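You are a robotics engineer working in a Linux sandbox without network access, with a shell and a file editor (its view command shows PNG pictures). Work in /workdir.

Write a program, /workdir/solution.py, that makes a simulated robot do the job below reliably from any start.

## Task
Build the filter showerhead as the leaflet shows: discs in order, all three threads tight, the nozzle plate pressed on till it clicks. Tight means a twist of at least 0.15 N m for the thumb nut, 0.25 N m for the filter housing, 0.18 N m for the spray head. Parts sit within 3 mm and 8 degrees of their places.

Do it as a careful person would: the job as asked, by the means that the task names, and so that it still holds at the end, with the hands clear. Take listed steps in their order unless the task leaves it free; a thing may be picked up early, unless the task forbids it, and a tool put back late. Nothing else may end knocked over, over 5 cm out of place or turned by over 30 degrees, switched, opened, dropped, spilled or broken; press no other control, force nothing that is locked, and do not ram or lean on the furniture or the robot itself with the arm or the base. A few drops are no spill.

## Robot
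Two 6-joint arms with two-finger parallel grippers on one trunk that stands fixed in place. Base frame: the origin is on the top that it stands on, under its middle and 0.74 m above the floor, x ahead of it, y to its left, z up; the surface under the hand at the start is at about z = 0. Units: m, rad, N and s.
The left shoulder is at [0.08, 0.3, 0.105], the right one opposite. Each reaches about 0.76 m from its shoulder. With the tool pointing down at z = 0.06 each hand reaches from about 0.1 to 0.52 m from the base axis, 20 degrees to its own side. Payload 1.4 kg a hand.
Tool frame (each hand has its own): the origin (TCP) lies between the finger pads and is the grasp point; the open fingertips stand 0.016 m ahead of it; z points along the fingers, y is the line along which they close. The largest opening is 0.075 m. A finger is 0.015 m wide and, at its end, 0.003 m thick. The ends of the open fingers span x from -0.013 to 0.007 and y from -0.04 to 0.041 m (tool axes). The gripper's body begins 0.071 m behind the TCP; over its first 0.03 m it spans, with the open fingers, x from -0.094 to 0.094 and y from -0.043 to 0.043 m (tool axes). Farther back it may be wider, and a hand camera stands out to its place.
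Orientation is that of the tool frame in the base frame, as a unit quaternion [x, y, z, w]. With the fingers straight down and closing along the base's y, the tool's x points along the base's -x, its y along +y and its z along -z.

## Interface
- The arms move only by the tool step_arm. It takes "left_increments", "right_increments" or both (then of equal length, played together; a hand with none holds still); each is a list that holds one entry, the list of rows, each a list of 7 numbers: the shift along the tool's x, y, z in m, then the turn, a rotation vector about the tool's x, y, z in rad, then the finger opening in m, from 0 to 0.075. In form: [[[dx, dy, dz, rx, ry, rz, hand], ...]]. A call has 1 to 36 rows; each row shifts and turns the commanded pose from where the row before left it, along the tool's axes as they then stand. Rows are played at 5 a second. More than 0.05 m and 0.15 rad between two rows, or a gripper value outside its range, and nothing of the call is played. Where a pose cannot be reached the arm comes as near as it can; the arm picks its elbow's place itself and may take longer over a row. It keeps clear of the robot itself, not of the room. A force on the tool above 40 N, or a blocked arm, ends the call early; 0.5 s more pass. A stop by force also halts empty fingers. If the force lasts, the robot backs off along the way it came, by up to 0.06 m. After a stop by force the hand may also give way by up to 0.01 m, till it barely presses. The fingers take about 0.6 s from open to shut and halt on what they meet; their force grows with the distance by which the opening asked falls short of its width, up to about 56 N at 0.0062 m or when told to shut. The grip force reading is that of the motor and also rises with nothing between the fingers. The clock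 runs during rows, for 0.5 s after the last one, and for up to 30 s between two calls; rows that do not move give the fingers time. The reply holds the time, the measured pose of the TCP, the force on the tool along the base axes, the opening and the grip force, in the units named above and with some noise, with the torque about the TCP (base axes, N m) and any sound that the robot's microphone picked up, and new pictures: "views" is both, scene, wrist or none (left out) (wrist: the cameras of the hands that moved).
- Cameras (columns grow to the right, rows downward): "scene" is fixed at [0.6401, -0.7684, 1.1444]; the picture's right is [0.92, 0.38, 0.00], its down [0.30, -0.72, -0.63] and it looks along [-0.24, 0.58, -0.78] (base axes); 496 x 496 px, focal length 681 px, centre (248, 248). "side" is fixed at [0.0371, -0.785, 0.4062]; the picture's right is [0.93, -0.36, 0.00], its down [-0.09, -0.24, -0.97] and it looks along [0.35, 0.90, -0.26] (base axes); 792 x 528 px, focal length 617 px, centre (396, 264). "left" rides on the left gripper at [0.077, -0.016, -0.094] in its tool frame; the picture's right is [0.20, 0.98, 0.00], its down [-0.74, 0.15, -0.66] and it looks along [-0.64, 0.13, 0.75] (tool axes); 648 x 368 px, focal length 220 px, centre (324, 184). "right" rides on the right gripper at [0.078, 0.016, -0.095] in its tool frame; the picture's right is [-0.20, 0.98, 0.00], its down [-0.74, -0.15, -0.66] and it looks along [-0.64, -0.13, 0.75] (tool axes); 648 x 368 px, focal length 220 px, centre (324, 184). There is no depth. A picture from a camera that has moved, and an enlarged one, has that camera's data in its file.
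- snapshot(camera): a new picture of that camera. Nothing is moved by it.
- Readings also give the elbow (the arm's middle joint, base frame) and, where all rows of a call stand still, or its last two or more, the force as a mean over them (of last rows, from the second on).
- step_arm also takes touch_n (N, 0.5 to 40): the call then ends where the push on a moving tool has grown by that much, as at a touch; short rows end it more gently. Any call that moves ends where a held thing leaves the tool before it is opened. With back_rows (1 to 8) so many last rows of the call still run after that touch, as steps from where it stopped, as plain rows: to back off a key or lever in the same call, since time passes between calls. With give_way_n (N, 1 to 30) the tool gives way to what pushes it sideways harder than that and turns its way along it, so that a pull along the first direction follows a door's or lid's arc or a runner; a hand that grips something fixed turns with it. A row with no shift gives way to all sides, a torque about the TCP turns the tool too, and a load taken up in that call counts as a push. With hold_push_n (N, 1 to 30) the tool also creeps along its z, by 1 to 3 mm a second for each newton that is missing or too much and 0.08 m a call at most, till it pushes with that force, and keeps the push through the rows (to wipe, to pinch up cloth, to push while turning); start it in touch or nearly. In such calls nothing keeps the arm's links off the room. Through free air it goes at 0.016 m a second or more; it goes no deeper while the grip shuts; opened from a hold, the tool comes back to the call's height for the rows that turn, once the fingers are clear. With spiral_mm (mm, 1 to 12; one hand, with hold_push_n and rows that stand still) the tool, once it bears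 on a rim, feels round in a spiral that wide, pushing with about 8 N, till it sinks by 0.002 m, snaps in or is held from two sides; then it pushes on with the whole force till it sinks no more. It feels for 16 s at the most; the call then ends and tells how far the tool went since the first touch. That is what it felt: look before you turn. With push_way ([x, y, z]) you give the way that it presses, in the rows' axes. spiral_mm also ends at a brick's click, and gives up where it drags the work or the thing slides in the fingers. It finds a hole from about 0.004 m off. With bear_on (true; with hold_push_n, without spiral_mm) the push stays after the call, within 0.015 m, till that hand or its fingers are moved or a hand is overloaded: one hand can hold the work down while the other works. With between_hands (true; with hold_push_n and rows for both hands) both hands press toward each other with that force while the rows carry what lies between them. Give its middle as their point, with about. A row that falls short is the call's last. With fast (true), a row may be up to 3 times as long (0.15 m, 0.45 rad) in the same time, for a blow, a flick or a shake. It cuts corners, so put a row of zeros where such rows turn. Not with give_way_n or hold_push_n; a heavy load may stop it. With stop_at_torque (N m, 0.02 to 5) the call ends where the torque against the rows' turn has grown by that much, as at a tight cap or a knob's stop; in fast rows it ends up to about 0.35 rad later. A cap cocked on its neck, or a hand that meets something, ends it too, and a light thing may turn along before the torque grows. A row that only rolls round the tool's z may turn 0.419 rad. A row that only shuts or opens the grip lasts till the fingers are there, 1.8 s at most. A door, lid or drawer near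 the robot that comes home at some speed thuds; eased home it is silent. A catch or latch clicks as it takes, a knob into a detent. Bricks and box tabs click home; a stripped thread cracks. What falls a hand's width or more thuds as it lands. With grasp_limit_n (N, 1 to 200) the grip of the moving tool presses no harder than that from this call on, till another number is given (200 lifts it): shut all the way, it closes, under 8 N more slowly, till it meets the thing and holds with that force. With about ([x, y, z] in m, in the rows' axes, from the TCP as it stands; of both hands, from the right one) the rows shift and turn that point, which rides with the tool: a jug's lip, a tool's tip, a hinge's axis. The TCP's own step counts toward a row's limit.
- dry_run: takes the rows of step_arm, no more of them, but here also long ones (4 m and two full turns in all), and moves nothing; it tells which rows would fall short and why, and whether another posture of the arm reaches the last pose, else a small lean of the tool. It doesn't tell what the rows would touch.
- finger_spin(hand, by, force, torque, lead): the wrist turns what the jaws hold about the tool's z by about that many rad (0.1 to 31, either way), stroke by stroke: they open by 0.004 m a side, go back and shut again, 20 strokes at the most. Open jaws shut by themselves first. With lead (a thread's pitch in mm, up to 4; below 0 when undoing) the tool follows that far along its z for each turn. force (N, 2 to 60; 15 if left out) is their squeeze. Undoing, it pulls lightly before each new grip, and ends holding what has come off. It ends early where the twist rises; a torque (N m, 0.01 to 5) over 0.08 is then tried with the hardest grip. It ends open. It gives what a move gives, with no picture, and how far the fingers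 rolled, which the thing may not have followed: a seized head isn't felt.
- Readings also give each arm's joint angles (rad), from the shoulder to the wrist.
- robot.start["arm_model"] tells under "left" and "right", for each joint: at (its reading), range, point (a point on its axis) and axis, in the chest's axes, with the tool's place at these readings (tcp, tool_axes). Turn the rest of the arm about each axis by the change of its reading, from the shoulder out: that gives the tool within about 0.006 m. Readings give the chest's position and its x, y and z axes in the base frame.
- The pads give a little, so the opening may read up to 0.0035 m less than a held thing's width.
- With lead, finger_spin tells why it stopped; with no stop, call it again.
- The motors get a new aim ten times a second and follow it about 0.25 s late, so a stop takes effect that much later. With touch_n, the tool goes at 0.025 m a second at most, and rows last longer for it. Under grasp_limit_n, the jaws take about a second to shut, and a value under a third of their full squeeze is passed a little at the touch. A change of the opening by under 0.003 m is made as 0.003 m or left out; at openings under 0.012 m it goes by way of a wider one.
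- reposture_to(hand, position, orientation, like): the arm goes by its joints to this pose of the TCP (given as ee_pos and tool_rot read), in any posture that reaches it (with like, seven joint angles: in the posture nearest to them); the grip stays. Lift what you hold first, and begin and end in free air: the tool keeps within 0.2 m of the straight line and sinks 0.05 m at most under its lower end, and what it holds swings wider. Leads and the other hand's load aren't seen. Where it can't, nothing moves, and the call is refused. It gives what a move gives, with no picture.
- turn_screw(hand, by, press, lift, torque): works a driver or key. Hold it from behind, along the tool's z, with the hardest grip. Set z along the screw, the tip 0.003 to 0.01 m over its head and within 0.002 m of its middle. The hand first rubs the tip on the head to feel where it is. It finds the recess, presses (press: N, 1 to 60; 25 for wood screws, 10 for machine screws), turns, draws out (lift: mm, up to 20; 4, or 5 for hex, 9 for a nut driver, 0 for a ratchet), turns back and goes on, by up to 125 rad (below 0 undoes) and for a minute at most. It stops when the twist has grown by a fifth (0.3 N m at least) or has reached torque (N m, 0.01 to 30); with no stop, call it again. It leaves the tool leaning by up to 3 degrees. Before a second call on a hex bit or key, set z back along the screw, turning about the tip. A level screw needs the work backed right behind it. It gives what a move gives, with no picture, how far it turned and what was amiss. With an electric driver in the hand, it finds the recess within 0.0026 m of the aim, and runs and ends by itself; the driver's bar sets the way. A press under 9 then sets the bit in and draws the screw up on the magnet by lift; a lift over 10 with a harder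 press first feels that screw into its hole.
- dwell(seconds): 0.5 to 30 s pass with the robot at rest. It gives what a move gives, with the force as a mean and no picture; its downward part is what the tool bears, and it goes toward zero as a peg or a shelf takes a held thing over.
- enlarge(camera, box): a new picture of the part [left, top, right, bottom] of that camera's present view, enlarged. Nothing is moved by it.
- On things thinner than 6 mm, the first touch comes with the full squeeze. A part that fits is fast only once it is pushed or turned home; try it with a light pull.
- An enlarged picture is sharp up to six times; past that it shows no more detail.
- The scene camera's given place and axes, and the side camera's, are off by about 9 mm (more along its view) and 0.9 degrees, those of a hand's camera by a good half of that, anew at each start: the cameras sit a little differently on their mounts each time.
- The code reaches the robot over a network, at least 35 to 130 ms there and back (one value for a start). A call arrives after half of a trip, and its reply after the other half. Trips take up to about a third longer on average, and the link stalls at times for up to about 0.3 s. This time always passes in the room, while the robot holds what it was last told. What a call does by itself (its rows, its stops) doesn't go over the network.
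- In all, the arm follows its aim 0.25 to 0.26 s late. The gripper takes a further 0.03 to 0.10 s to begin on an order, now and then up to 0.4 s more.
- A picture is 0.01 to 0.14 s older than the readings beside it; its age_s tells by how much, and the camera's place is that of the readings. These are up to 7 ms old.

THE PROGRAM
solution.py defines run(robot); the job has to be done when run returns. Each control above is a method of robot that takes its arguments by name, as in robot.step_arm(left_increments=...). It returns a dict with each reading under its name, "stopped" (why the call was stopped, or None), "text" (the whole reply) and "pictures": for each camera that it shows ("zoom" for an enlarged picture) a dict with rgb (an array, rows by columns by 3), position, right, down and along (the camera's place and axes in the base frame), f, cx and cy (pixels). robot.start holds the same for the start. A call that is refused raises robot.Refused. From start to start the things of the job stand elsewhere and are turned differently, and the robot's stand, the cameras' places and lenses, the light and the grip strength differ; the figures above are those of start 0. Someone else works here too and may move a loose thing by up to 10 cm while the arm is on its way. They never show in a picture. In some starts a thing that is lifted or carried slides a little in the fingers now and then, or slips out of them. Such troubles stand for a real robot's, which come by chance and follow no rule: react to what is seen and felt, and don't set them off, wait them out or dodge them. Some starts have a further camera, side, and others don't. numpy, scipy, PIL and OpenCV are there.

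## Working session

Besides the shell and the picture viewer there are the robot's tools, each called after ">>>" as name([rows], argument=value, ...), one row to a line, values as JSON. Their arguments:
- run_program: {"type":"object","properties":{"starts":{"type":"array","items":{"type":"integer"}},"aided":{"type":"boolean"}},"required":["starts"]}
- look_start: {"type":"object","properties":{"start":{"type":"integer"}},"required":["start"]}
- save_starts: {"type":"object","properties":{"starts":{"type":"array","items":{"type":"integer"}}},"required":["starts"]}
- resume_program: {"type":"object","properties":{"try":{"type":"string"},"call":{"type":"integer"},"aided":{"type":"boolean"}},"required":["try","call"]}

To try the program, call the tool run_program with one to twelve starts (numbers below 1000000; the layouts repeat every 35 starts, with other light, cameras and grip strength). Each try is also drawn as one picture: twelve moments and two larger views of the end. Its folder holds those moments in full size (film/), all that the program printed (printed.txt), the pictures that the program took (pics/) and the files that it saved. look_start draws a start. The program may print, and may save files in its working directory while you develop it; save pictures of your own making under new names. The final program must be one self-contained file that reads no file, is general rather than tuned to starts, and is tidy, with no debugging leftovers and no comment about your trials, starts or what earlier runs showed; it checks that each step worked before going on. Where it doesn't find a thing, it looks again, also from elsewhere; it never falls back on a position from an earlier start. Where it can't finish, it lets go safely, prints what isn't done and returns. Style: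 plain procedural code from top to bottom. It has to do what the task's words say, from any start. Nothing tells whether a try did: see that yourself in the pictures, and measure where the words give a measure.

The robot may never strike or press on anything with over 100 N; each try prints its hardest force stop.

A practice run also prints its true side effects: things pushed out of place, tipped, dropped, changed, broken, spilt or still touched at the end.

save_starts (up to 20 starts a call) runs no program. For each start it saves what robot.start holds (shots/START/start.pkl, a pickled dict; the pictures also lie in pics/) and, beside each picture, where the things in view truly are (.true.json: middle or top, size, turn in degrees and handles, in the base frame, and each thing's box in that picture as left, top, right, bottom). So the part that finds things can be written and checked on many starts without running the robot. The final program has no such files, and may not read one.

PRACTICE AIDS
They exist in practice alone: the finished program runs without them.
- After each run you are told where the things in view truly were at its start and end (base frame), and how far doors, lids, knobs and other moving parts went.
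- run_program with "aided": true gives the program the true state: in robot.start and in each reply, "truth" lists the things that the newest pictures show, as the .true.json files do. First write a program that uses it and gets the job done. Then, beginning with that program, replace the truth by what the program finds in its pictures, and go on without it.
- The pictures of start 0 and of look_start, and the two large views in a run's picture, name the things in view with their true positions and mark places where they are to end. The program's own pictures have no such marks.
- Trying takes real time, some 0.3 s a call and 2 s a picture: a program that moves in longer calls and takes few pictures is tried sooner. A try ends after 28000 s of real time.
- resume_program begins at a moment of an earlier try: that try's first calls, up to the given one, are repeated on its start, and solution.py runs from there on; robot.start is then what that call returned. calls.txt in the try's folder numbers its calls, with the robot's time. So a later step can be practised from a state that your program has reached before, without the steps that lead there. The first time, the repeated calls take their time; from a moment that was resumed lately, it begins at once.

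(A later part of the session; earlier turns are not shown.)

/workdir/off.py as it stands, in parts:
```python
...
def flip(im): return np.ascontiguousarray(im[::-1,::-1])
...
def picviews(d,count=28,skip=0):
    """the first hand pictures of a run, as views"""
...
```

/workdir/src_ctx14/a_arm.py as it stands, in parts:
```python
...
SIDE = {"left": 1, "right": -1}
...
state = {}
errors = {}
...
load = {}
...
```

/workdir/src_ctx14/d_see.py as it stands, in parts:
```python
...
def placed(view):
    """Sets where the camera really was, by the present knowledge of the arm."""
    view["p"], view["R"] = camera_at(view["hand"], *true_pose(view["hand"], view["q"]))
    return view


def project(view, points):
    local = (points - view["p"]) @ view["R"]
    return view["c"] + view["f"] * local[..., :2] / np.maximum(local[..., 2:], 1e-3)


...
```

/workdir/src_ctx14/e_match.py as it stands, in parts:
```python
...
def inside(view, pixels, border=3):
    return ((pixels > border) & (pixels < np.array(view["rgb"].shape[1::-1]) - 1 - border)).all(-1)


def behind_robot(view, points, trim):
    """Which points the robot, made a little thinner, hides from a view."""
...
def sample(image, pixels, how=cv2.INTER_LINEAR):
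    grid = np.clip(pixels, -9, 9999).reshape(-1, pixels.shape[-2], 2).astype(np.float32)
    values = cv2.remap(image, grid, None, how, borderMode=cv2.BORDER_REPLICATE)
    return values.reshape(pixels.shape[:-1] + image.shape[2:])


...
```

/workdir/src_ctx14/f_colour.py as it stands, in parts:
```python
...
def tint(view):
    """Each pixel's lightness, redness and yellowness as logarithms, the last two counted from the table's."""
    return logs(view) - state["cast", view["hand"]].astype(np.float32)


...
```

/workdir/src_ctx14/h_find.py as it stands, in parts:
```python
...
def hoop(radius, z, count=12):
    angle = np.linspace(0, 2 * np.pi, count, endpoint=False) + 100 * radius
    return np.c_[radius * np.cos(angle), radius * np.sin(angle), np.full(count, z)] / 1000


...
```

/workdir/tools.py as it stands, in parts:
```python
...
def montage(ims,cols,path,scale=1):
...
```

>>> run_program(starts=[1018,1039,1025,1048,1017,1019], aided=true)

```text
start 1018: the program ran to its end; ended at 2180 s after 1335 calls; force stops 0; side effects: none; picture: runs/083_start1018/film.png
truly, at the start (base frame, m): housing seal middle [0.265, 0.067, 0.02], turned -135.0 degrees; mesh screen middle [0.555, 0.459, 0.004], turned -16.0 degrees; copper filter disc middle [0.74, 0.249, 0.007], turned -42.0 degrees; calcium filter disc middle [0.394, 0.397, 0.007], turned -140.0 degrees; carbon filter disc middle [0.605, 0.135, 0.007], turned -70.0 degrees; clay filter disc middle [0.524, 0.27, 0.007], turned -133.0 degrees; zeolite filter disc middle [0.3, 0.194, 0.007], turned 58.0 degrees; mesh screen middle [0.641, 0.248, 0.004], turned -117.0 degrees; flow limiter middle [0.267, -0.111, 0.01], turned 127.0 degrees; rubber washer middle [0.217, 0.02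, 0.019], turned -132.0 degrees; thumb nut middle [0.652, 0.366, 0.007], turned 66.0 degrees; filter housing middle [0.161, -0.137, 0.029], turned -101.0 degrees; spray head middle [0.409, 0.28, 0.031], turned -140.0 degrees; nozzle plate middle [0.335, -0.009, 0.007], turned 178.0 degrees; masking tape middle [0.262, -0.488, 0.013], turned -140.0 degrees
truly, at the end (base frame, m): housing seal middle [0.431, 0.134, 0.063], turned -119.0 degrees; mesh screen middle [0.432, 0.134, 0.078], turned -69.0 degrees; copper filter disc middle [0.432, 0.134, 0.088], turned -59.0 degrees; calcium filter disc middle [0.432, 0.134, 0.101], turned 179.0 degrees; carbon filter disc middle [0.432, 0.135, 0.114], turned -61.0 degrees; clay filter disc middle [0.432, 0.134, 0.127], turned -179.0 degrees; zeolite filter disc middle [0.432, 0.134, 0.14], turned 53.0 degrees; mesh screen middle [0.432, 0.135, 0.151], turned -140.0 degrees; flow limiter middle [0.431, 0.134, 0.195], turned 174.0 degrees; rubber washer middle [0.431, 0.135, 0.199], turned -18.0 degrees; thumb nut middle [0.431, 0.134, 0.161], turned 34.0 degrees; filter housing middle [0.431, 0.134, 0.131], turned -130.0 degrees; spray head middle [0.431, 0.134, 0.214], turned 169.0 degrees; nozzle plate middle [0.431, 0.134, 0.243], turned -122.0 degrees; masking tape middle [0.262, -0.488, 0.013], turned -140.0 degrees
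A mishap: the calcium disc slipped out of the fingers.

start 1039: the program ran to its end; ended at 2169 s after 1272 calls; force stops 0; side effects: none; picture: runs/083_start1039/film.png
truly, at the start (base frame, m): housing seal middle [0.19, 0.035, 0.02], turned -90.0 degrees; mesh screen middle [0.28, 0.528, 0.004], turned -72.0 degrees; copper filter disc middle [0.232, 0.347, 0.007], turned 153.0 degrees; calcium filter disc middle [0.25, 0.453, 0.007], turned 5.0 degrees; carbon filter disc middle [0.008, 0.486, 0.007], turned 44.0 degrees; clay filter disc middle [0.158, 0.595, 0.007], turned -16.0 degrees; zeolite filter disc middle [0.328, 0.227, 0.007], turned -65.0 degrees; mesh screen middle [0.114, 0.177, 0.004], turned -13.0 degrees; flow limiter middle [0.357, 0.045, 0.01], turned 87.0 degrees; rubber washer middle [0.182, -0.03, 0.016], turned -87.0 degrees; thumb nut middle [0.318, 0.392, 0.007], turned 164.0 degrees; filter housing middle [0.283, -0.132, 0.029], turned -109.0 degrees; spray head middle [0.319, 0.099, 0.031], turned 1.0 degrees; nozzle plate middle [0.417, 0.061, 0.007], turned -165.0 degrees; leaflet middle [0.503, 0.363, 0.133], turned -88.0 degrees; masking tape middle [0.58, -0.36, 0.013], turned -95.0 degrees
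truly, at the end (base frame, m): housing seal middle [0.26, 0.199, 0.063], turned -127.0 degrees; mesh screen middle [0.261, 0.2, 0.151], turned -155.0 degrees; copper filter disc middle [0.261, 0.2, 0.088], turned 176.0 degrees; calcium filter disc middle [0.261, 0.2, 0.101], turned -68.0 degrees; carbon filter disc middle [0.26, 0.2, 0.114], turned -146.0 degrees; clay filter disc middle [0.261, 0.2, 0.127], turned -122.0 degrees; zeolite filter disc middle [0.26, 0.2, 0.14], turned -77.0 degrees; mesh screen middle [0.261, 0.2, 0.078], turned 126.0 degrees; flow limiter middle [0.26, 0.2, 0.195], turned 46.0 degrees; rubber washer middle [0.26, 0.2, 0.198], turned 60.0 degrees; thumb nut middle [0.26, 0.2, 0.161], turned 102.0 degrees; filter housing middle [0.26, 0.2, 0.131], turned -91.0 degrees; spray head middle [0.26, 0.2, 0.214], turned -49.0 degrees; nozzle plate middle [0.26, 0.2, 0.243], turned 172.0 degrees; leaflet middle [0.503, 0.363, 0.133], turned -88.0 degrees; masking tape middle [0.58, -0.36, 0.013], turned -95.0 degrees
A mishap: the washer slipped out of the fingers.

start 1025: the program ran to its end; ended at 2081 s after 1194 calls; force stops 0; side effects: none; picture: runs/083_start1025/film.png
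truly, at the start (base frame, m): housing seal middle [0.124, -0.004, 0.02], turned -135.0 degrees; mesh screen middle [0.393, 0.046, 0.004], turned -169.0 degrees; copper filter disc middle [0.545, 0.311, 0.007], turned -61.0 degrees; calcium filter disc middle [0.381, 0.14, 0.007], turned 137.0 degrees; carbon filter disc middle [0.311, 0.348, 0.007], turned -86.0 degrees; clay filter disc middle [0.276, 0.18, 0.007], turned 57.0 degrees; zeolite filter disc middle [0.245, 0.305, 0.007], turned 122.0 degrees; mesh screen middle [0.629, 0.184, 0.004], turned -158.0 degrees; flow limiter middle [0.183, 0.203, 0.01], turned -71.0 degrees; rubber washer middle [0.078, -0.049, 0.02], turned -135.0 degrees; thumb nut middle [0.437, 0.165, 0.007], turned -60.0 degrees; filter housing middle [0.298, -0.256, 0.029], turned 57.0 degrees; spray head middle [0.297, -0.091, 0.031], turned -119.0 degrees; nozzle plate middle [0.112, 0.153, 0.007], turned 135.0 degrees; leaflet middle [0.669, 0.012, 0.133], turned -135.0 degrees
truly, at the end (base frame, m): housing seal middle [0.289, 0.064, 0.063], turned 156.0 degrees; mesh screen middle [0.29, 0.064, 0.151], turned 111.0 degrees; copper filter disc middle [0.29, 0.063, 0.088], turned -119.0 degrees; calcium filter disc middle [0.29, 0.064, 0.101], turned 135.0 degrees; carbon filter disc middle [0.29, 0.064, 0.114], turned -157.0 degrees; clay filter disc middle [0.29, 0.063, 0.127], turned 27.0 degrees; zeolite filter disc middle [0.29, 0.063, 0.14], turned -16.0 degrees; mesh screen middle [0.29, 0.063, 0.078], turned 162.0 degrees; flow limiter middle [0.29, 0.064, 0.195], turned -83.0 degrees; rubber washer middle [0.29, 0.064, 0.199], turned 135.0 degrees; thumb nut middle [0.29, 0.064, 0.161], turned -107.0 degrees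; filter housing middle [0.29, 0.064, 0.131], turned -120.0 degrees; spray head middle [0.29, 0.064, 0.214], turned -112.0 degrees; nozzle plate middle [0.29, 0.064, 0.243], turned 69.0 degrees

start 1048: the program ran to its end; ended at 2679 s after 1694 calls; force stops 2, the hardest at 47 N; side effects: none; picture: runs/083_start1048/film.png
truly, at the start (base frame, m): housing seal middle [0.236, 0.033, 0.02], turned -88.0 degrees; mesh screen middle [0.149, 0.189, 0.004], turned -104.0 degrees; copper filter disc middle [0.282, 0.461, 0.007], turned -18.0 degrees; calcium filter disc middle [0.26, 0.342, 0.007], turned 160.0 degrees; carbon filter disc middle [0.175, 0.273, 0.007], turned -153.0 degrees; clay filter disc middle [0.182, 0.534, 0.007], turned 155.0 degrees; zeolite filter disc middle [0.261, 0.546, 0.007], turned 178.0 degrees; mesh screen middle [0.4, 0.044, 0.004], turned 0.0 degrees; flow limiter middle [0.478, 0.113, 0.01], turned -89.0 degrees; rubber washer middle [0.251, -0.032, 0.016], turned -92.0 degrees; thumb nut middle [0.392, 0.129, 0.007], turned 49.0 degrees; filter housing middle [0.533, -0.115, 0.029], turned -68.0 degrees; spray head middle [0.385, -0.097, 0.031], turned 160.0 degrees; nozzle plate middle [0.307, -0.217, 0.007], turned 107.0 degrees; leaflet middle [0.568, 0.391, 0.133], turned -92.0 degrees; masking tape middle [0.63, -0.36, 0.013], turned -95.0 degrees
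truly, at the end (base frame, m): housing seal middle [0.309, 0.2, 0.063], turned -118.0 degrees; mesh screen middle [0.31, 0.199, 0.151], turned -130.0 degrees; copper filter disc middle [0.311, 0.2, 0.089], turned -74.0 degrees; calcium filter disc middle [0.311, 0.2, 0.101], turned 80.0 degrees; carbon filter disc middle [0.311, 0.2, 0.114], turned 152.0 degrees; clay filter disc middle [0.31, 0.2, 0.127], turned 74.0 degrees; zeolite filter disc middle [0.31, 0.199, 0.14], turned 108.0 degrees; mesh screen middle [0.311, 0.2, 0.078], turned 16.0 degrees; flow limiter middle [0.31, 0.2, 0.195], turned -108.0 degrees; thumb nut middle [0.31, 0.2, 0.161], turned 43.0 degrees; filter housing middle [0.31, 0.2, 0.131], turned -119.0 degrees; spray head middle [0.31, 0.2, 0.214], turned 169.0 degrees; nozzle plate middle [0.31, 0.2, 0.243], turned 155.0 degrees; leaflet middle [0.568, 0.391, 0.133], turned -92.0 degrees
A mishap: the housing is not seen in the fingers.
A mishap: the washer slipped out of the fingers.

start 1017: the program ran to its end; ended at 1123 s after 545 calls; force stops 0; side effects: none; picture: runs/083_start1017/film.png
truly, at the start (base frame, m): housing seal middle [0.34, -0.215, 0.02], turned -90.0 degrees; mesh screen middle [0.306, 0.05, 0.004], turned -8.0 degrees; copper filter disc middle [0.174, 0.219, 0.007], turned 117.0 degrees; calcium filter disc middle [0.514, -0.141, 0.007], turned -2.0 degrees; carbon filter disc middle [0.393, 0.057, 0.007], turned -52.0 degrees; clay filter disc middle [0.225, 0.084, 0.007], turned -126.0 degrees; zeolite filter disc middle [0.443, 0.291, 0.007], turned -33.0 degrees; mesh screen middle [0.505, -0.015, 0.004], turned 82.0 degrees; flow limiter middle [0.457, -0.177, 0.01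], turned 42.0 degrees; rubber washer middle [0.34, -0.28, 0.02], turned -90.0 degrees; thumb nut middle [0.44, 0.129, 0.007], turned -9.0 degrees; filter housing middle [0.554, -0.393, 0.029], turned -13.0 degrees; spray head middle [0.293, -0.123, 0.031], turned -63.0 degrees; nozzle plate middle [0.334, -0.477, 0.007], turned -164.0 degrees; leaflet middle [0.672, 0.128, 0.133], turned -90.0 degrees
truly, at the end (base frame, m): housing seal middle [0.41, -0.049, 0.063], turned -86.0 degrees; mesh screen middle [0.306, 0.05, 0.004], turned -8.0 degrees; copper filter disc middle [0.174, 0.219, 0.007], turned 117.0 degrees; calcium filter disc middle [0.514, -0.141, 0.007], turned -2.0 degrees; carbon filter disc middle [0.393, 0.057, 0.007], turned -52.0 degrees; clay filter disc middle [0.225, 0.084, 0.007], turned -126.0 degrees; zeolite filter disc middle [0.443, 0.291, 0.007], turned -33.0 degrees; mesh screen middle [0.505, -0.015, 0.004], turned 82.0 degrees; flow limiter middle [0.457, -0.177, 0.01], turned 42.0 degrees; rubber washer middle [0.34, -0.28, 0.02], turned -90.0 degrees; thumb nut middle [0.44, 0.129, 0.007], turned -9.0 degrees; filter housing middle [0.554, -0.393, 0.029], turned -13.0 degrees; spray head middle [0.293, -0.123, 0.031], turned -63.0 degrees; nozzle plate middle [0.334, -0.477, 0.007], turned -164.0 degrees
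A mishap: neither hand can take the first mesh.
Stopped: the first mesh is nowhere to be seen. Not done: first mesh, copper disc, calcium disc, carbon disc, clay disc, zeolite disc, second mesh, thumb nut, housing, flow limiter, washer, spray head, nozzle plate.

start 1019: the program ran to its end; ended at 2091 s after 1354 calls; force stops 0; side effects: none; picture: runs/083_start1019/film.png
truly, at the start (base frame, m): housing seal middle [0.34, -0.215, 0.02], turned -90.0 degrees; mesh screen middle [0.211, -0.059, 0.004], turned 176.0 degrees; copper filter disc middle [0.141, 0.086, 0.007], turned 41.0 degrees; carbon filter disc middle [0.422, 0.171, 0.007], turned 87.0 degrees; clay filter disc middle [0.219, 0.269, 0.007], turned -37.0 degrees; zeolite filter disc middle [0.42, 0.318, 0.007], turned 56.0 degrees; mesh screen middle [0.5, 0.087, 0.004], turned -38.0 degrees; flow limiter middle [0.578, -0.352, 0.01], turned 149.0 degrees; rubber washer middle [0.34, -0.28, 0.02], turned -90.0 degrees; thumb nut middle [0.309, 0.197, 0.007], turned 23.0 degrees; filter housing middle [0.554, -0.449, 0.029], turned -12.0 degrees; spray head middle [0.518, -0.053, 0.031], turned 68.0 degrees; nozzle plate middle [0.223, -0.153, 0.007], turned 92.0 degrees; leaflet middle [0.679, 0.232, 0.133], turned -89.0 degrees
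truly, at the end (base frame, m): housing seal middle [0.41, -0.05, 0.063], turned -52.0 degrees; mesh screen middle [0.411, -0.051, 0.078], turned -171.0 degrees; copper filter disc middle [0.41, -0.051, 0.088], turned 40.0 degrees; calcium filter disc middle [0.409, -0.05, 0.101], turned -154.0 degrees; carbon filter disc middle [0.41, -0.051, 0.114], turned 63.0 degrees; clay filter disc middle [0.41, -0.05, 0.127], turned 4.0 degrees; zeolite filter disc middle [0.41, -0.051, 0.14], turned 13.0 degrees; mesh screen middle [0.41, -0.05, 0.151], turned -23.0 degrees; rubber washer middle [0.41, -0.05, 0.198], turned -71.0 degrees; thumb nut middle [0.41, -0.05, 0.161], turned -7.0 degrees; filter housing middle [0.41, -0.05, 0.131], turned 151.0 degrees; spray head middle [0.41, -0.05, 0.214], turned 4.0 degrees; nozzle plate middle [0.41, -0.05, 0.243], turned 50.0 degrees
The spray head does not sit in its place yet.
```

```bash
cd /workdir; cut -c1-170 runs/083_start1017/log.txt | grep -vE "^  (combed|pushed|ring|tower|look|at|grip|off|sunk)" | head -30; echo; for s in 1018 1039 1025 1048 1019; do head -5 runs/083_start$s/log.txt | tr '\n' ' ' | sed 's/np.float64//g'; echo; done; python - <<'E'
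import pickle,numpy as np
s,e,*r=pickle.load(open('/workdir/runs/083_start1017/ck_survey.pkl','rb'))
print({n:(np.round(t['p'][:2]*1000).tolist()) for n,t in r[3].items() if 'p' in t})
E
```

```text
firm [np.float64(2.6), np.float64(3.2)]
firm [np.float64(2.6), np.float64(3.6)]
stand left [0.82 0.8  0.77]
stand right [0.76 0.81 0.77]
leaf:101 boar:68 stan:65 copp:106 clay:103 zeol:110 carb:102 thum:98 firs:63 seco:104 calc:45 spra:67 nozz:91 flow:86 hous:89 seal:100 wash:98 wall:0
== checkpoint survey call 66 t 158.0 cpu 95 MB 510 wall 24146
seal right 0.35 shift (inf,)
  take [48. 18.] [ 340. -222.   17.] [-0.01  0.01  1.  ]
== checkpoint seal call 226 t 406.3 cpu 112 MB 510 wall 24328
first mesh None inf shift (np.float64(3.8723617520297924), 'right')
  take [ 10. -78.] [ 334. -494.   -0.] [0. 0. 1.]
  sighted 0.32 [ 470. -578.]
  sighted 0.26 [ 284. -335.]
  found 0.07 [ 461. -562.    4.] [0. 0. 1.]
  found 0.18 [ 288. -311.   22.] [0.8  0.01 0.6 ]
  found 0.31 [ 336. -478.   11.] [-0.29 -0.15  0.95]
  sighted 0.29 [616. 343.]
  sighted 0.29 [  35. -476.]
  sighted 0.27 [676. 344.]
  found 0.31 [598. 338.  20.] [-0.   -0.78  0.62]
  found 0.06 [  58. -478.    4.] [0. 0. 1.]
  found 0.24 [694. 333.  23.] [ 0.02 -1.   -0.01]
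  sighted 0.31 [  67. -478.]
  sighted 0.29 [ 626. -414.]
  sighted 0.27 [569. 340.]
  found 0.06 [  78. -502.   16.] [-0.54  0.13  0.83]
  found 0.26 [ 610. -391.   16.] [ 0.48 -0.32  0.82]
  found 0.2 [596. 348.  22.] [ 0.   -0.87  0.48]
  sighted 0.36 [ 519. -149.]
  sighted 0.32 [ 306. -332.]

firm [(3.5), (3.2)] firm [(4.3), (3.7)] stand left [0.72 0.77 0.68] stand right [0.81 0.8  0.81] leaf:113 boar:85 stan:105 copp:88 clay:83 zeol:109 carb:87 thum:69 firs:84 seco:95 calc:88 spra:102 nozz:99 flow:86 hous:117 seal:107 wash:110 wall:0 
firm [(4.1), (3.1)] firm [(5.5), (3.9)] stand left [0.78 0.83 0.77] stand right [0.8  0.78 0.74] leaf:113 boar:83 stan:113 copp:103 clay:83 zeol:95 carb:59 thum:103 firs:107 seco:99 calc:98 spra:96 nozz:99 flow:72 hous:108 seal:120 wash:103 wall:0 
firm [(3.4), (3.0)] firm [(3.8), (2.9)] stand left [0.7  0.73 0.76] stand right [0.64 0.68 0.67] leaf:110 boar:81 stan:96 copp:88 clay:94 zeol:110 carb:96 thum:92 firs:104 seco:102 calc:86 spra:98 nozz:107 flow:107 hous:88 seal:114 wash:99 wall:0 
firm [(2.4), (3.7)] firm [(2.7), (3.9)] stand left [0.75 0.77 0.74] stand right [0.68 0.64 0.67] leaf:113 boar:84 stan:98 copp:94 clay:96 zeol:96 carb:99 thum:101 firs:114 seco:101 calc:101 spra:91 nozz:90 flow:107 hous:99 seal:108 wash:86 wall:0 
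firm [(3.6), (3.0)] firm [(3.5), (3.2)] stand left [0.81 0.71 0.79] stand right [0.77 0.81 0.79] leaf:113 boar:81 stan:99 copp:106 clay:94 zeol:95 carb:103 thum:94 firs:109 seco:108 calc:95 spra:96 nozz:115 flow:90 hous:107 seal:104 wash:107 wall:0 
{'leaflet': [657.0, 112.0], 'board': [339.0, -247.0], 'stand': [410.0, -57.0], 'copper disc': [175.0, 213.0], 'clay disc': [226.0, 78.0], 'zeolite disc': [446.0, 285.0], 'carbon disc': [395.0, 50.0], 'thumb nut': [443.0, 123.0], 'first mesh': [334.0, -494.0], 'second mesh': [307.0, 44.0], 'calcium disc': [-53.0, -8.0], 'spray head': [292.0, -130.0], 'nozzle plate': [331.0, -485.0], 'flow limiter': [458.0, -185.0], 'housing': [505.0, -355.0], 'seal': [340.0, -222.0], 'washer': [340.0, -288.0]}
```

```bash
cd /workdir && grep -B6 -A3 -E "^STOP.*(force|blocked)" runs/083_start1048/log.txt | cut -c1-190; echo ...; grep -B8 -A8 "TROUBLE the housing" runs/083_start1048/log.txt | cut -c1-150; echo; awk '/checkpoint washer/{f=1} f; /checkpoint spray/{f=0}' runs/083_start1019/log.txt | tail -22 | cut -c1-150
```

```text
  sunk [ 0.  -0.  82.1] n87 F [-1.9 -0.9  1.2] w 0.0045 g 12.1
  ring 95 l -18 0.93 high 10.7 [-0.5 -0.2] [-6.  7.]
  ring 101 l 36 0.95 high 10.8 [-0.6 -0.5] [-6.  7.]
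  combed 70.6 far 23.9 top 75.0 shift 0 [0.9 1.5]
  pushed 9 [70.2, 69.4, 69.0] n121 F [-3.1 -1.6 14.4] w 0.0511 g 56.9
  ring 127 l 36 0.94 high 9.5 [-1.3 -0.6] [-2.  7.]
STOP 128 stopped in row 7 (left hand): the force on the tool passed its limit at 44 N (the readings are from after the stop); the commanded pose is now the mea
STOP 132 stopped in row 9 (left hand): the force on the tool passed its limit at 47 N (the readings are from after the stop); the commanded pose is now the mea
  ring 139 l 12 0.92 high 16.0 [-1.   1.5] [-3. 15.]
  hooked 14.7 19.6 76.4 n160 F [-4.7  2.8  4.1] w 0.0511 g 0.1
  ring 165 l 12 0.94 high 15.3 [-0.6  1.2] [-2. 15.]
...
  tower 1076 right 0.69 [ -0.5   0.1 155.4] [-0.   1.3] [0.6 0.9 0.2]
== checkpoint thumb nut call 1077 t 1619.5 cpu 155 MB 528 wall 25404
housing right 0.25 shift (inf,)
  take [66.  0.] [547. -48.  28.] [-0.15 -0.99 -0.  ]
  look 1080 housing 0.44 [-2.6  2.2  1.7] [-0.14 -0.99  0.01]
  look 1083 housing 0.41 [-0.2 -0.6  2.1] [-0.13 -0.99 -0.01]
  at [-0.3  0.2  0.6]
  grip n1091 F [-0.5  0.2  0.4] w 0.0572 g 59.4
TROUBLE the housing is not seen in the fingers
  TRUE housing [311 201 225] tilt 0 yaw -108.0 size [0.058, 0.058, 0.131]
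  sighted 1.19 [ 424. -200.]
  sighted 0.54 [311. -65.]
  sighted 0.54 [ 311. -102.]
  found 0.46 [ 425. -202.   30.] [-0.01 -1.    0.02]
housing right 0.13 shift (inf,)
  take [66.  0.] [ 426. -136.   29.] [-0.01 -1.    0.02]
  look 1130 housing 0.53 [0.2 2.6 5.5] [-0.01 -1.   -0.01]

  screw right [ 50.  36.  91. -24.]
  stroke -23.0 0.02 188.0 189.0 0.0571
  stroke -24.0 0.09 187.5 187.7 0.0568
  stroke -24.0 0.09 187.0 187.1 0.0564
  stroke -24.0 0.06 186.5 184.2 0.0564
  stroke -24.0 0.05 186.0 187.4 0.0564
  stroke -23.0 0.08 185.5 186.4 0.0568
  stroke -23.0 0.0 185.0 188.9 0.0568
  stroke -24.0 -0.0 184.4 185.5 0.0568
  stroke -23.0 0.03 183.9 184.1 0.0571
STOP 1237 stopped in row 14 (right hand): the torque grew by the amount asked; the commanded pose is now the measured one
  twists [0.1  0.24 0.25 0.32 0.28 0.29 0.41 0.4 ]
  stroke 32.0 0.4 183.4 184.4 0.0571
  tower 1254 right 0.60 [ -0.9  -0.1 185.9] [-1.1 -0.2] [-1.1 -0.6 -0.1]
  TRUE spray head [410 -50 214] tilt 0 yaw 10.0 size [0.058, 0.058, 0.062]
  tower 1258 right 0.58 [ -0.8  -0.1 185.9] [-0.9 -0.2] [-1.2 -0.4 -0.1]
  screw right [ 50.  36.  91. -24.]
STOP 1267 stopped in row 2 (right hand): the torque grew by the amount asked; the commanded pose is now the measured one
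  twists [0.03 0.06 0.14 0.24 0.21 0.23 0.26 0.24 0.32 0.31 0.34 0.44]
  stroke 82.0 0.44 185.9 186.5 0.0561
  tower 1288 right 0.58 [  1.2   1.  184.1] [ 1.4 -0.1] [-1.  -0.6 -0.1]
== checkpoint spray head call 1289 t 2004.9 cpu 154 MB 505 wall 26046
```

```bash
cd /workdir && cat > t_q.py <<'E'
from off import *
d=sys.argv[1]
V=picviews(d,20)
montage([flip(V[i]['rgb']) for i in map(int,sys.argv[2:])],2,'/workdir/m.png',0.9)
print({h:state['cast',h] for h in SIDE})
s,ref,*r=pickle.load(open(f'runs/{d}/ck_survey.pkl','rb')); errors.update(ref); [placed(v) for v in V]
for p in ([.307,.044,.008],[.514,-.148,.013],[.505,-.022,.008],[.331,-.485,.012],[.292,-.130,.062],[.55,-.08,0]):
    o=[]
    for i,v in enumerate(V):
        pts=np.array(p)+hoop(14,0); px=project(v,pts)
        if inside(v,px).all() and not behind_robot(v,pts,0).any(): o.append(f"{i}:"+','.join(f'{x:.2f}' for x in np.median(sample(tint(v),px[None])[0],0)))
    print(p,*o)
E
python t_q.py 083_start1017 0 7 10 14 17 18
```

```text
{'left': array([ 0.    , -0.1955, -0.1027]), 'right': array([ 0.    , -0.1546, -0.0984])}
[0.307, 0.044, 0.008] 0:5.23,0.20,0.13 1:5.22,0.20,0.13 2:5.26,0.20,0.14 3:5.25,0.20,0.14 6:5.09,0.20,0.14 7:5.17,0.20,0.14 10:5.14,0.15,0.09 11:5.09,0.15,0.10 14:5.04,0.15,0.11 15:5.13,0.15,0.10 17:5.11,0.20,0.13 18:5.13,0.15,0.10 19:5.03,0.15,0.10
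[0.514, -0.148, 0.013] 0:5.26,0.19,0.14 2:5.56,0.20,0.14 6:4.99,0.22,0.20 7:5.54,0.20,0.15 8:5.51,0.18,0.15 9:5.45,0.18,0.14 10:5.53,0.17,0.14 11:5.50,0.18,0.16 14:5.47,0.18,0.15 15:5.50,0.18,0.15 16:5.45,0.21,0.16 17:5.48,0.20,0.15 18:5.48,0.18,0.16 19:5.38,0.19,0.17
[0.505, -0.022, 0.008] 0:5.31,0.23,0.18 1:5.29,0.23,0.18 2:5.34,0.23,0.17 3:5.33,0.23,0.18 6:5.21,0.24,0.19 7:5.31,0.23,0.18 8:5.22,0.19,0.16 9:5.16,0.21,0.18 10:5.27,0.20,0.17 11:5.24,0.20,0.17 14:5.14,0.20,0.19 15:5.27,0.20,0.17 16:5.17,0.23,0.19 17:5.16,0.25,0.22 18:5.23,0.21,0.19 19:5.17,0.20,0.17
[0.331, -0.485, 0.012] 11:5.50,0.17,0.13 12:5.53,0.16,0.14 13:5.51,0.17,0.13 14:5.46,0.17,0.13 17:5.45,0.20,0.14
[0.292, -0.13, 0.062] 2:5.39,0.21,0.14 7:5.33,0.21,0.14 8:5.28,0.18,0.13 9:5.24,0.18,0.13 10:5.33,0.18,0.13 11:5.31,0.18,0.13 14:5.23,0.18,0.13 16:5.23,0.21,0.14 17:5.24,0.21,0.14 18:5.27,0.18,0.13 19:5.18,0.18,0.13
[0.55, -0.08, 0] 0:5.08,0.10,0.09 2:5.10,0.09,0.08 3:5.09,0.09,0.09 6:5.02,0.10,0.09 7:5.05,0.09,0.09 8:5.07,0.06,0.06 9:4.94,0.06,0.08 10:5.05,0.06,0.06 11:4.99,0.06,0.07 14:4.97,0.06,0.07 15:5.02,0.06,0.06 16:4.99,0.09,0.09 17:4.79,0.12,0.12 18:4.83,0.11,0.13 19:4.97,0.05,0.06
```

View /workdir/m.png

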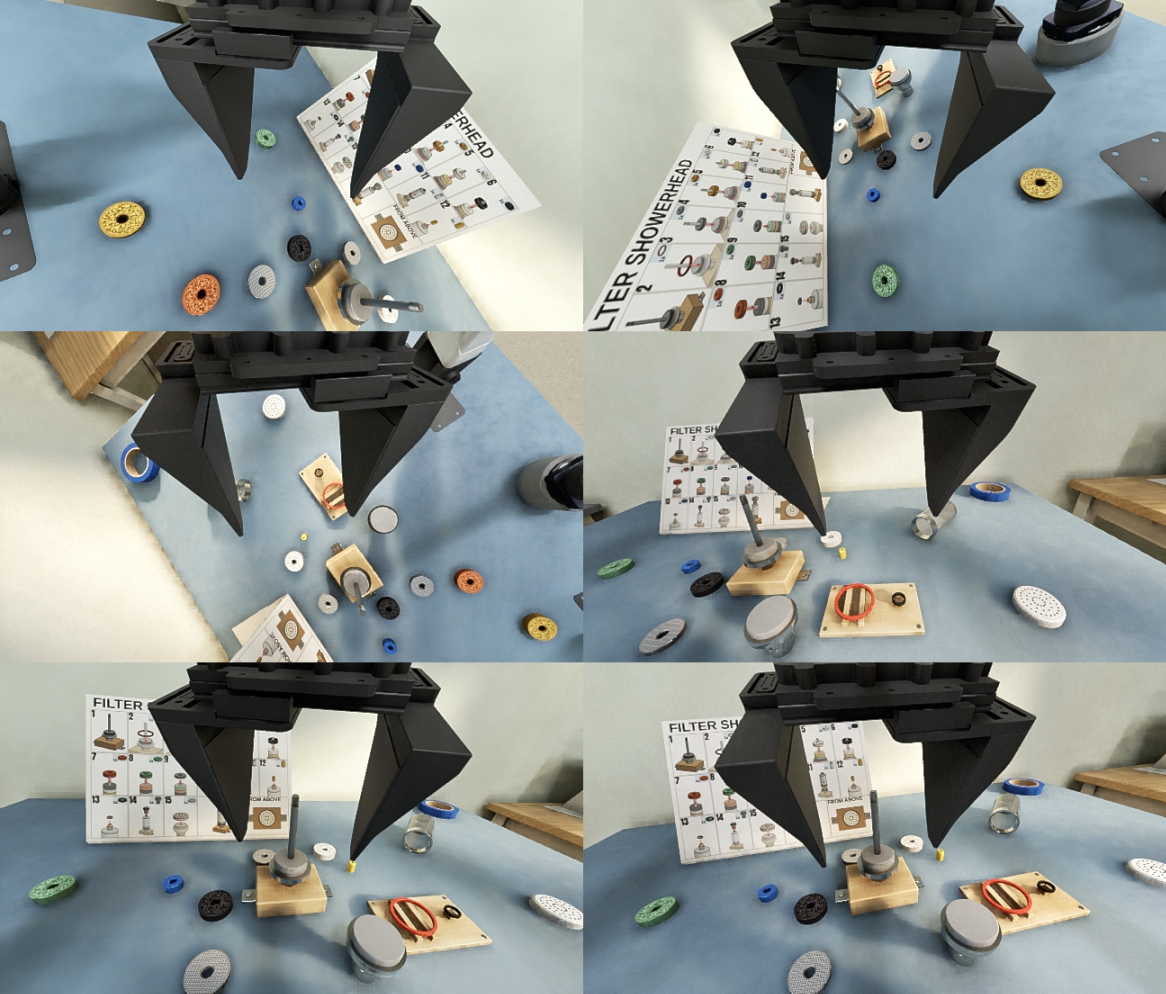

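```bash
cd /workdir && ls && wc -l src/*.py && cat src/i_parts.py
```

```text
A.lst
B.lst
T0.pkl
W.pkl
a.txt
a1.py
a10.py
a2.py
a3.py
a4.py
a5.py
a6.py
a7.py
a8.py
a9.py
all0.pkl
b.txt
cal1.py
cal2.py
cal3.py
cal4.py
cb.py
dr.py
e1.py
e10.py
e11.py
e12.py
e13.py
e14.py
e15.py
e16.py
e17.py
e18.py
e19.py
e2.py
e20.py
e21.py
e22.py
e23.py
e24.py
e25.py
e26.py
e27.py
e28.py
e29.py
e3.py
e30.py
e4.py
e5.py
e50.py
e51.py
e52.py
e53.py
e54.py
e55.py
e6.py
e60.py
e61.py
e7.py
e8.py
e9.py
ed.py
ed1.py
ed2.py
ed3.py
ed4.py
err0.pkl
err13.pkl
err20.pkl
err8.pkl
explib.py
f1.txt
f2.txt
f3.txt
feas.py
fine0.pkl
fine12.pkl
fine13.pkl
fine16.pkl
fine20.pkl
fine24.pkl
fine29.pkl
fine3.pkl
fine30.pkl
fine33.pkl
fine6.pkl
fine8.pkl
geo1.py
id0.pkl
id0b.pkl
id12.pkl
id13.pkl
id16.pkl
id20.pkl
id24.pkl
id29.pkl
id3.pkl
id30.pkl
id33.pkl
id6.pkl
id8.pkl
kin.py
lib0.py
log.txt
m.png
m_s.png
m_w.png
mem.py
mk.sh
mkres.py
mon.txt
off.py
p1.py
p2.py
p3.py
p4.py
p5.py
pics
plan.py
res.py
ringx.py
rough.pkl
runs
shots
solution.py
src
src_ctx11
src_ctx12
src_ctx13
src_ctx14
src_ctx5
src_ctx6
src_ctx7
src_ctx9
start0
sub.py
summ.py
t.py
t1.py
t_abs.py
t_align.py
t_c.py
t_col.py
t_dent.py
t_ext.py
t_ext2.py
t_ext3.py
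t_f.py
t_far.py
t_g.py
t_h.py
t_i.py
t_j.py
t_k.py
t_l.py
t_m.py
t_n.py
t_o.py
t_p.py
t_q.py
t_reach.py
t_ring.py
t_ring2.py
t_s.py
t_seal.py
t_w.py
t_z.py
tf.py
tools.py
tr.py
vis.py
why.py
x0.py
x1.py
x2.py
x3.py
   196 src/a_arm.py
   118 src/b_move.py
   133 src/c_plan.py
    63 src/d_see.py
    55 src/dev.py
   139 src/e_match.py
   107 src/f_colour.py
   122 src/g_calib.py
   113 src/h_find.py
   219 src/i_parts.py
   414 src/j_take.py
   345 src/k_fit.py
   110 src/l_run.py
  2134 total


# ---------------------------------------------------------------- the parts

def profile(*rows):
    """Radius and height (mm) along the side of a round body, and whether a rim shows there."""
    return np.array(rows, float) * [0.001, 0.001, 1]


def disc(hole, radius, height):
    return profile((hole, 0, 1), (radius, 0, 0), (radius, 0.3, 1), (radius, height - 0.7, 1), (radius - 0.7, height, 0),
                   (hole + 1.4, height, 0), (hole, height - 1.4, 1), (hole, 0, 0))


def band(inner, outer, height):
    return profile((inner, 0.5, 1), (inner + 0.5, 0, 0), (outer - 0.5, 0, 0), (outer, 0.5, 1), (outer, height - 0.5, 1),
                   (outer - 0.5, height, 0), (inner + 0.5, height, 0), (inner, height - 0.5, 1), (inner, 0.5, 0))


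DISC, MESH = disc(5.6, 23, 13), disc(5.6, 23, 8)

# The marks by which each thing is found, and its shape.
KINDS = {
    "leaflet": ("leaflet", None), "board": ("board", None),
    "stand": ("block", profile((0, 52, 0), (31, 52, 1), (31, 60, 1), (24.3, 60, 0), (24.3, 73, 0), (23, 74, 1), (4.9, 74, 0),
                               (4.9, 154, 1), (4.5, 154, 0), (4.5, 165.5, 0), (4.1, 166, 0), (4.1, 168, 1), (0, 168, 0))),
    "copper disc": ("copper", DISC), "clay disc": ("clay", DISC), "zeolite disc": ("zeolite", DISC),
    "carbon disc": ("carbon", DISC), "thumb nut": ("nut", disc(5.3, 14, 13)),
    "first mesh": ("pale", MESH), "second mesh": ("pale", MESH), "calcium disc": ("pale", DISC),
    "spray head": ("head", profile((0, 0, 0), (15.6, 0, 1), (15.6, 24.7, 0), (29, 43.5, 0), (29, 53.5, 1), (25, 53.5, 0),
                                   (25, 60.8, 0), (23.8, 62, 1), (0, 62, 0))),
    "nozzle plate": ("plate", profile((0, 0, 0), (29, 0, 1), (29, 10.5, 1), (27, 12.5, 0), (0, 12.5, 0))),
    "flow limiter": ("limiter", profile((0, 0, 0), (5.2, 0, 0), (6.5, 1, 1), (6.5, 18.5, 1), (5.2, 20, 1), (0, 20, 0))),
    "housing": ("housing", profile((0, 16, 0), (24.8, 16, 0), (24.8, 1.5, 0), (26.3, 0, 1), (29, 0, 1), (29, 16, 1), (28.4, 16, 0),
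                                   (28.4, 110.5, 1), (28.4, 113.5, 1), (24, 116, 0), (10.4, 116, 0), (10.2, 131, 1),
                                   (8.4, 131, 0), (7, 129.6, 1), (7, 120, 0), (0, 120, 0))),
    "seal": ("seal", band(25, 29.4, 5)), "washer": ("washer", band(7.1, 10.4, 5)),
}


def thing_at(name, pose):
    """A thing lying at a pose of its marks; its play says how far it may be from there sideways, in height and in tilt."""
    axes = tipped(pose)
    thing = {"name": name, "shape": KINDS[name][1], "p": pose[:3], "axis": axes[:, 2], "yaw": pose[5], "play": (0.01, 0.001, 0)}
    if name == "housing":
        thing.update(p=pose[:3] + axes @ [-0.0655, 0, 0.029], axis=axes[:, 0], play=(0.01, 0.002, 0.05))
    elif name in ("seal", "washer"):
        thing.update(p=pose[:3] + 0.0175 * axes[:, 2], play=(0.005, 0.003, 0.2))
    return thing


def middle_of(thing):
    return thing["p"] + (0 if thing["shape"] is None else thing["axis"] * thing["shape"][:, 1].max() / 2)


def note(thing):
    """Enters a thing, with the room that it takes, among those that are known."""
    name, p, yaw = thing["name"], thing["p"], thing["yaw"]
    if name == "leaflet":
        posts = [post(p + turn(2, yaw) @ [0, y, 0], 0, top, (0.215, 0.1 - top / 3), yaw) for y, top in ((0.012, 0.04), (0.02, 0.1), (0.03, 0.16), (0.04, 0.22), (0.05, 0.28))]
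    elif name == "board":
        posts = [post(p, 0, 0.008, (0.07, 0.04), yaw), post(p + turn(2, yaw) @ [-0.024, 0, 0], 0, 0.016, (0.015, 0.034), yaw),
                 post(p + turn(2, yaw) @ [0.046, 0, 0], 0, 0.014, (0.006, 0.006), yaw)]
    elif name == "stand":
        posts = [post(p, 0, 0.031, (0.051, 0.041), yaw), post(p, 0, 0.006, (0.071, 0.012), yaw), post(p, 0.031, 0.075), post(p, 0.005, 0.168)]
    elif name == "housing" and thing["axis"][2] < 0.7:
        yaw = np.arctan2(thing["axis"][1], thing["axis"][0])
        posts = [post(middle_of(thing), 0, top, (0.066, half), yaw) for half, top in ((0.029, 0.044), (0.02, 0.058))]
    else:
        (radius, height), lean = thing["shape"][:, :2].max(0), norm(thing["axis"][:2])
        posts = [post(middle_of(thing), np.hypot(radius, lean * height / 2), p[2] + height * abs(thing["axis"][2]) + radius * lean)]
    things[name] = dict(thing, posts=posts)


def sightings(name, views, middle, reach, posts):
    """The thing at the places where it fits these views best, each with how sure that is; 1 is a clear sight."""
    kind, shape = KINDS[name]
    found = []
    for pose, like in [each for marks in (kind, f"{kind} rim") if marks in MARKS for each in candidates(marks, views, middle, reach, posts)]:
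        if kind in ("seal", "washer"):
            pose, like = improve(partial(likeness, kind, views), pose[None], [0.004, 0.004, 0.002, 0.3, 0.3, 0], 400)
        thing = thing_at(name, pose)
        thing["sure"] = like if shape is None else 0.6 * like + refine([thing], views, (5, 3, 2, 1))[0]
        if kind == "block":
            turns = np.c_[np.tile([*thing["p"], 0, 0], (60, 1)), np.radians(np.arange(0, 180, 3))]
            thing["yaw"] = turns[likeness(kind, views, turns).argmax(), 5]
        found.append(thing)
    return found


def spot(name, views, middle=TABLE, reach=0.62):
    """Notes a thing where it fits these views best."""
    found = sightings(name, views, middle, reach, obstacles(*things) if name in ("seal", "washer") else obstacles(name, "seal", "washer"))
    if not found:
        raise Trouble(f"the {name} is not seen")
    note(max(found, key=lambda thing: thing["sure"]))


# ---------------------------------------------------------------- looking over the table

SURVEY = np.array([[-0.3, -0.3, 1.7, 1.3, 0.3, -1.1], [0, -0.3, 1.8, 1.2, 0.5, -1.7], [0.2, -0.2, 1.4, 1.4, 0.6, -1.9],
                   [0.85, -0.42, 1.88, 1.4, 1, -1.2], [1.1, -0.55, 1.92, 1.3, 0.4, -1.8], [0.4, -0.5, 1.8, 1.3, 0.2, -1.2],
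                   [-0.2, -0.45, 1.8, 1.35, 0, 0], [-0.6, -0.4, 1.8, 1.3, -0.4, 1.4]])


def sweep(hand, swing=0.0):
    """Pictures of the table from high postures."""
    views = []
    for q in (SURVEY + [swing, 0, 0, 0, 0, 0]) * [SIDE[hand], 1, 1, 1, SIDE[hand], SIDE[hand]]:
        if clearance(hand, q, obstacles()) > 0.01:
            travel(hand, q)
            views.append(snapshot(hand))
    travel(hand, REST)
    return views


def identify(views):
    """Calibrates the arms on the views and finds everything in them."""
    calibrate_roughly(views)
    for name in KINDS:
        if name == "spray head":
            discs = [thing for thing in things.values() if thing["shape"] is not None]
            refine(discs, views, (3, 2, 1), arms=True)
            pale = sorted(discs[-3:], key=lambda thing: thing["p"][2] + thing["shape"][:, 1].max())
            for thing, called in zip(pale, ("first mesh", "second mesh", "calcium disc")):
                thing.update(name=called, shape=KINDS[called][1], p=thing["p"] * [1, 1, 0])
            for thing in discs:
                note(thing)
        spot(name, views, *(things["board"]["p"], 0.08) if name in ("seal", "washer") else (TABLE, 0.85 if name == "leaflet" else 0.62))


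def note_wall():
    """Keeps the arms off the wall, which runs behind the leaflet, parallel to the board."""
    leaflet, board = things["leaflet"], things["board"]
    back = turn(2, board["yaw"])[:, 1]
    back = back * np.sign(back @ (leaflet["p"] - board["p"]))
    things["wall"] = {"posts": [post(leaflet["p"] + 0.605 * back, 0, 2, (2, 0.5), board["yaw"])]}


def out_of_sight(name, point, eyes):
    """From which of these places other things hide a point of a thing."""
    posts, sight = obstacles(name, "board"), eyes + np.linspace(0.1, 0.9, 9)[:, None, None] * (point - eyes)
    return ((beside(sight, posts) < 0.008) & (sight[..., 2:] < posts[:, 3] + 0.003)).any((0, 2))


def look_at(hand, point, tilt, distance, swing, slant, more_posts=(), name=None):
    """Takes a hand's camera to where it sees a point, or a named thing there, about as asked; tells whether there is such a place.

    The swing is counted from the way the arm reaches out, the slant from the middle of the picture toward the fingers."""
    wishes = np.stack(np.meshgrid(np.arange(-1.8, 1.81, 0.15), np.arange(-0.6, 0.61, 0.15), (1, 1.2, 1.45, 1.9)), -1).reshape(-1, 3)
    axes = tool_axes(bearing(hand, point) + swing + wishes[:, 0], tilt + wishes[:, 1])
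    offset, camera = camera_at(hand, np.zeros(3), axes)
    eyes = point - unit(camera @ [0, slant, 1]) * distance * wishes[:, 2:]
    q = joints_for(hand, eyes - offset, axes)
    cost = norm(wishes * [1, 1.5, 1.5] - [0, 0, 1.5]) + (2 * out_of_sight(name, point, eyes) if name else 0)
    cost[(slack(q) < 0.08) | (clearance(hand, q, np.vstack([obstacles(), *more_posts]), 0.04) < 0.02)] = np.inf
    if np.isfinite(cost.min()):
        travel(hand, q[cost.argmin()])
    return np.isfinite(cost.min())


def looks_at_stand(height, looks, radius):
    """Pictures of the stand at a height, from each hand and from each of these looks that it can take."""
    views = []
    for hand in SIDE:
        for look in looks:
            if look_at(hand, tower_at(height), *look, [post(tower_at(0), 0.03, 0.18)]):
                views += [snapshot(hand)] + ([close_up(hand, tower_at(height), radius)] if radius else [])
        travel(hand, REST)
    return views


def measure(views):
    """Fits the stand and the parts that stand flat on the table to the views, and the arms' errors along with them."""
    firm = [dict(things[name], p=things[name]["p"] * [1, 1, 0], play=(0.01, 0, 0))
            for name in KINDS if name not in ("leaflet", "board", "housing", "seal", "washer")]
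    refine(firm, views, (14, 7, 3, 2, 1), arms=True)
    say("firm", [norm((errors[hand] - USUAL) / SPREAD).round(1) for hand in SIDE])  # dev
    for thing in firm:
        note(thing)


def look_over(swing):
    """Finds everything and learns how the arms stand, from two sweeps and ever closer looks at the stand."""
    sweeps = [sweep(hand, swing) for hand in SIDE]
    for views in sweeps:
        find_cast(views)
        find_tips(views)
    wide = sweeps[0] + sweeps[1]
    identify(wide)
    note_wall()
    views = wide + looks_at_stand(0.04, ((0.2, 0.32, -0.6, -0.25), (0.2, 0.32, 0.6, -0.25)), 0)
    measure(views)
    near = looks_at_stand(0.11, ((0.6, 0.19, -0.9, -0.2), (0.85, 0.19, 0, 0), (0.6, 0.19, 0.9, -0.2)), 0.075)
    measure(views + near)
    for hand in SIDE:
        fits = [best_fit([dict(things["stand"], play=(0.003, 0.003, 0.01))], [view], 3)[1] for view in near[1::2] if view["hand"] == hand]
        say("stand", hand, np.round(fits, 2))  # dev
        if not fits or np.median(fits) < 0.48:
            raise Trouble(f"the {hand} hand's pictures do not agree on the stand")
    for name in ("board", "housing", "seal", "washer"):
        spot(name, views + near[::2], middle_of(things[name]), 0.025)
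    state["views"] = [blanked(view) for view in wide]


def survey():
    """Looks over the table, from other postures again if need be."""
    for hand in SIDE:
        follow(hand, np.linspace(joints(hand), REST, 9)[1:])
    for swing in (0, -0.1):
        try:
            return look_over(swing)
        except Trouble as trouble:
            print(f"Looking again: {trouble}.")
            for hand in SIDE:
                travel(hand, REST)
            things.clear()
            errors.update(left=USUAL.copy(), right=USUAL.copy())
    return look_over(-0.2)
```

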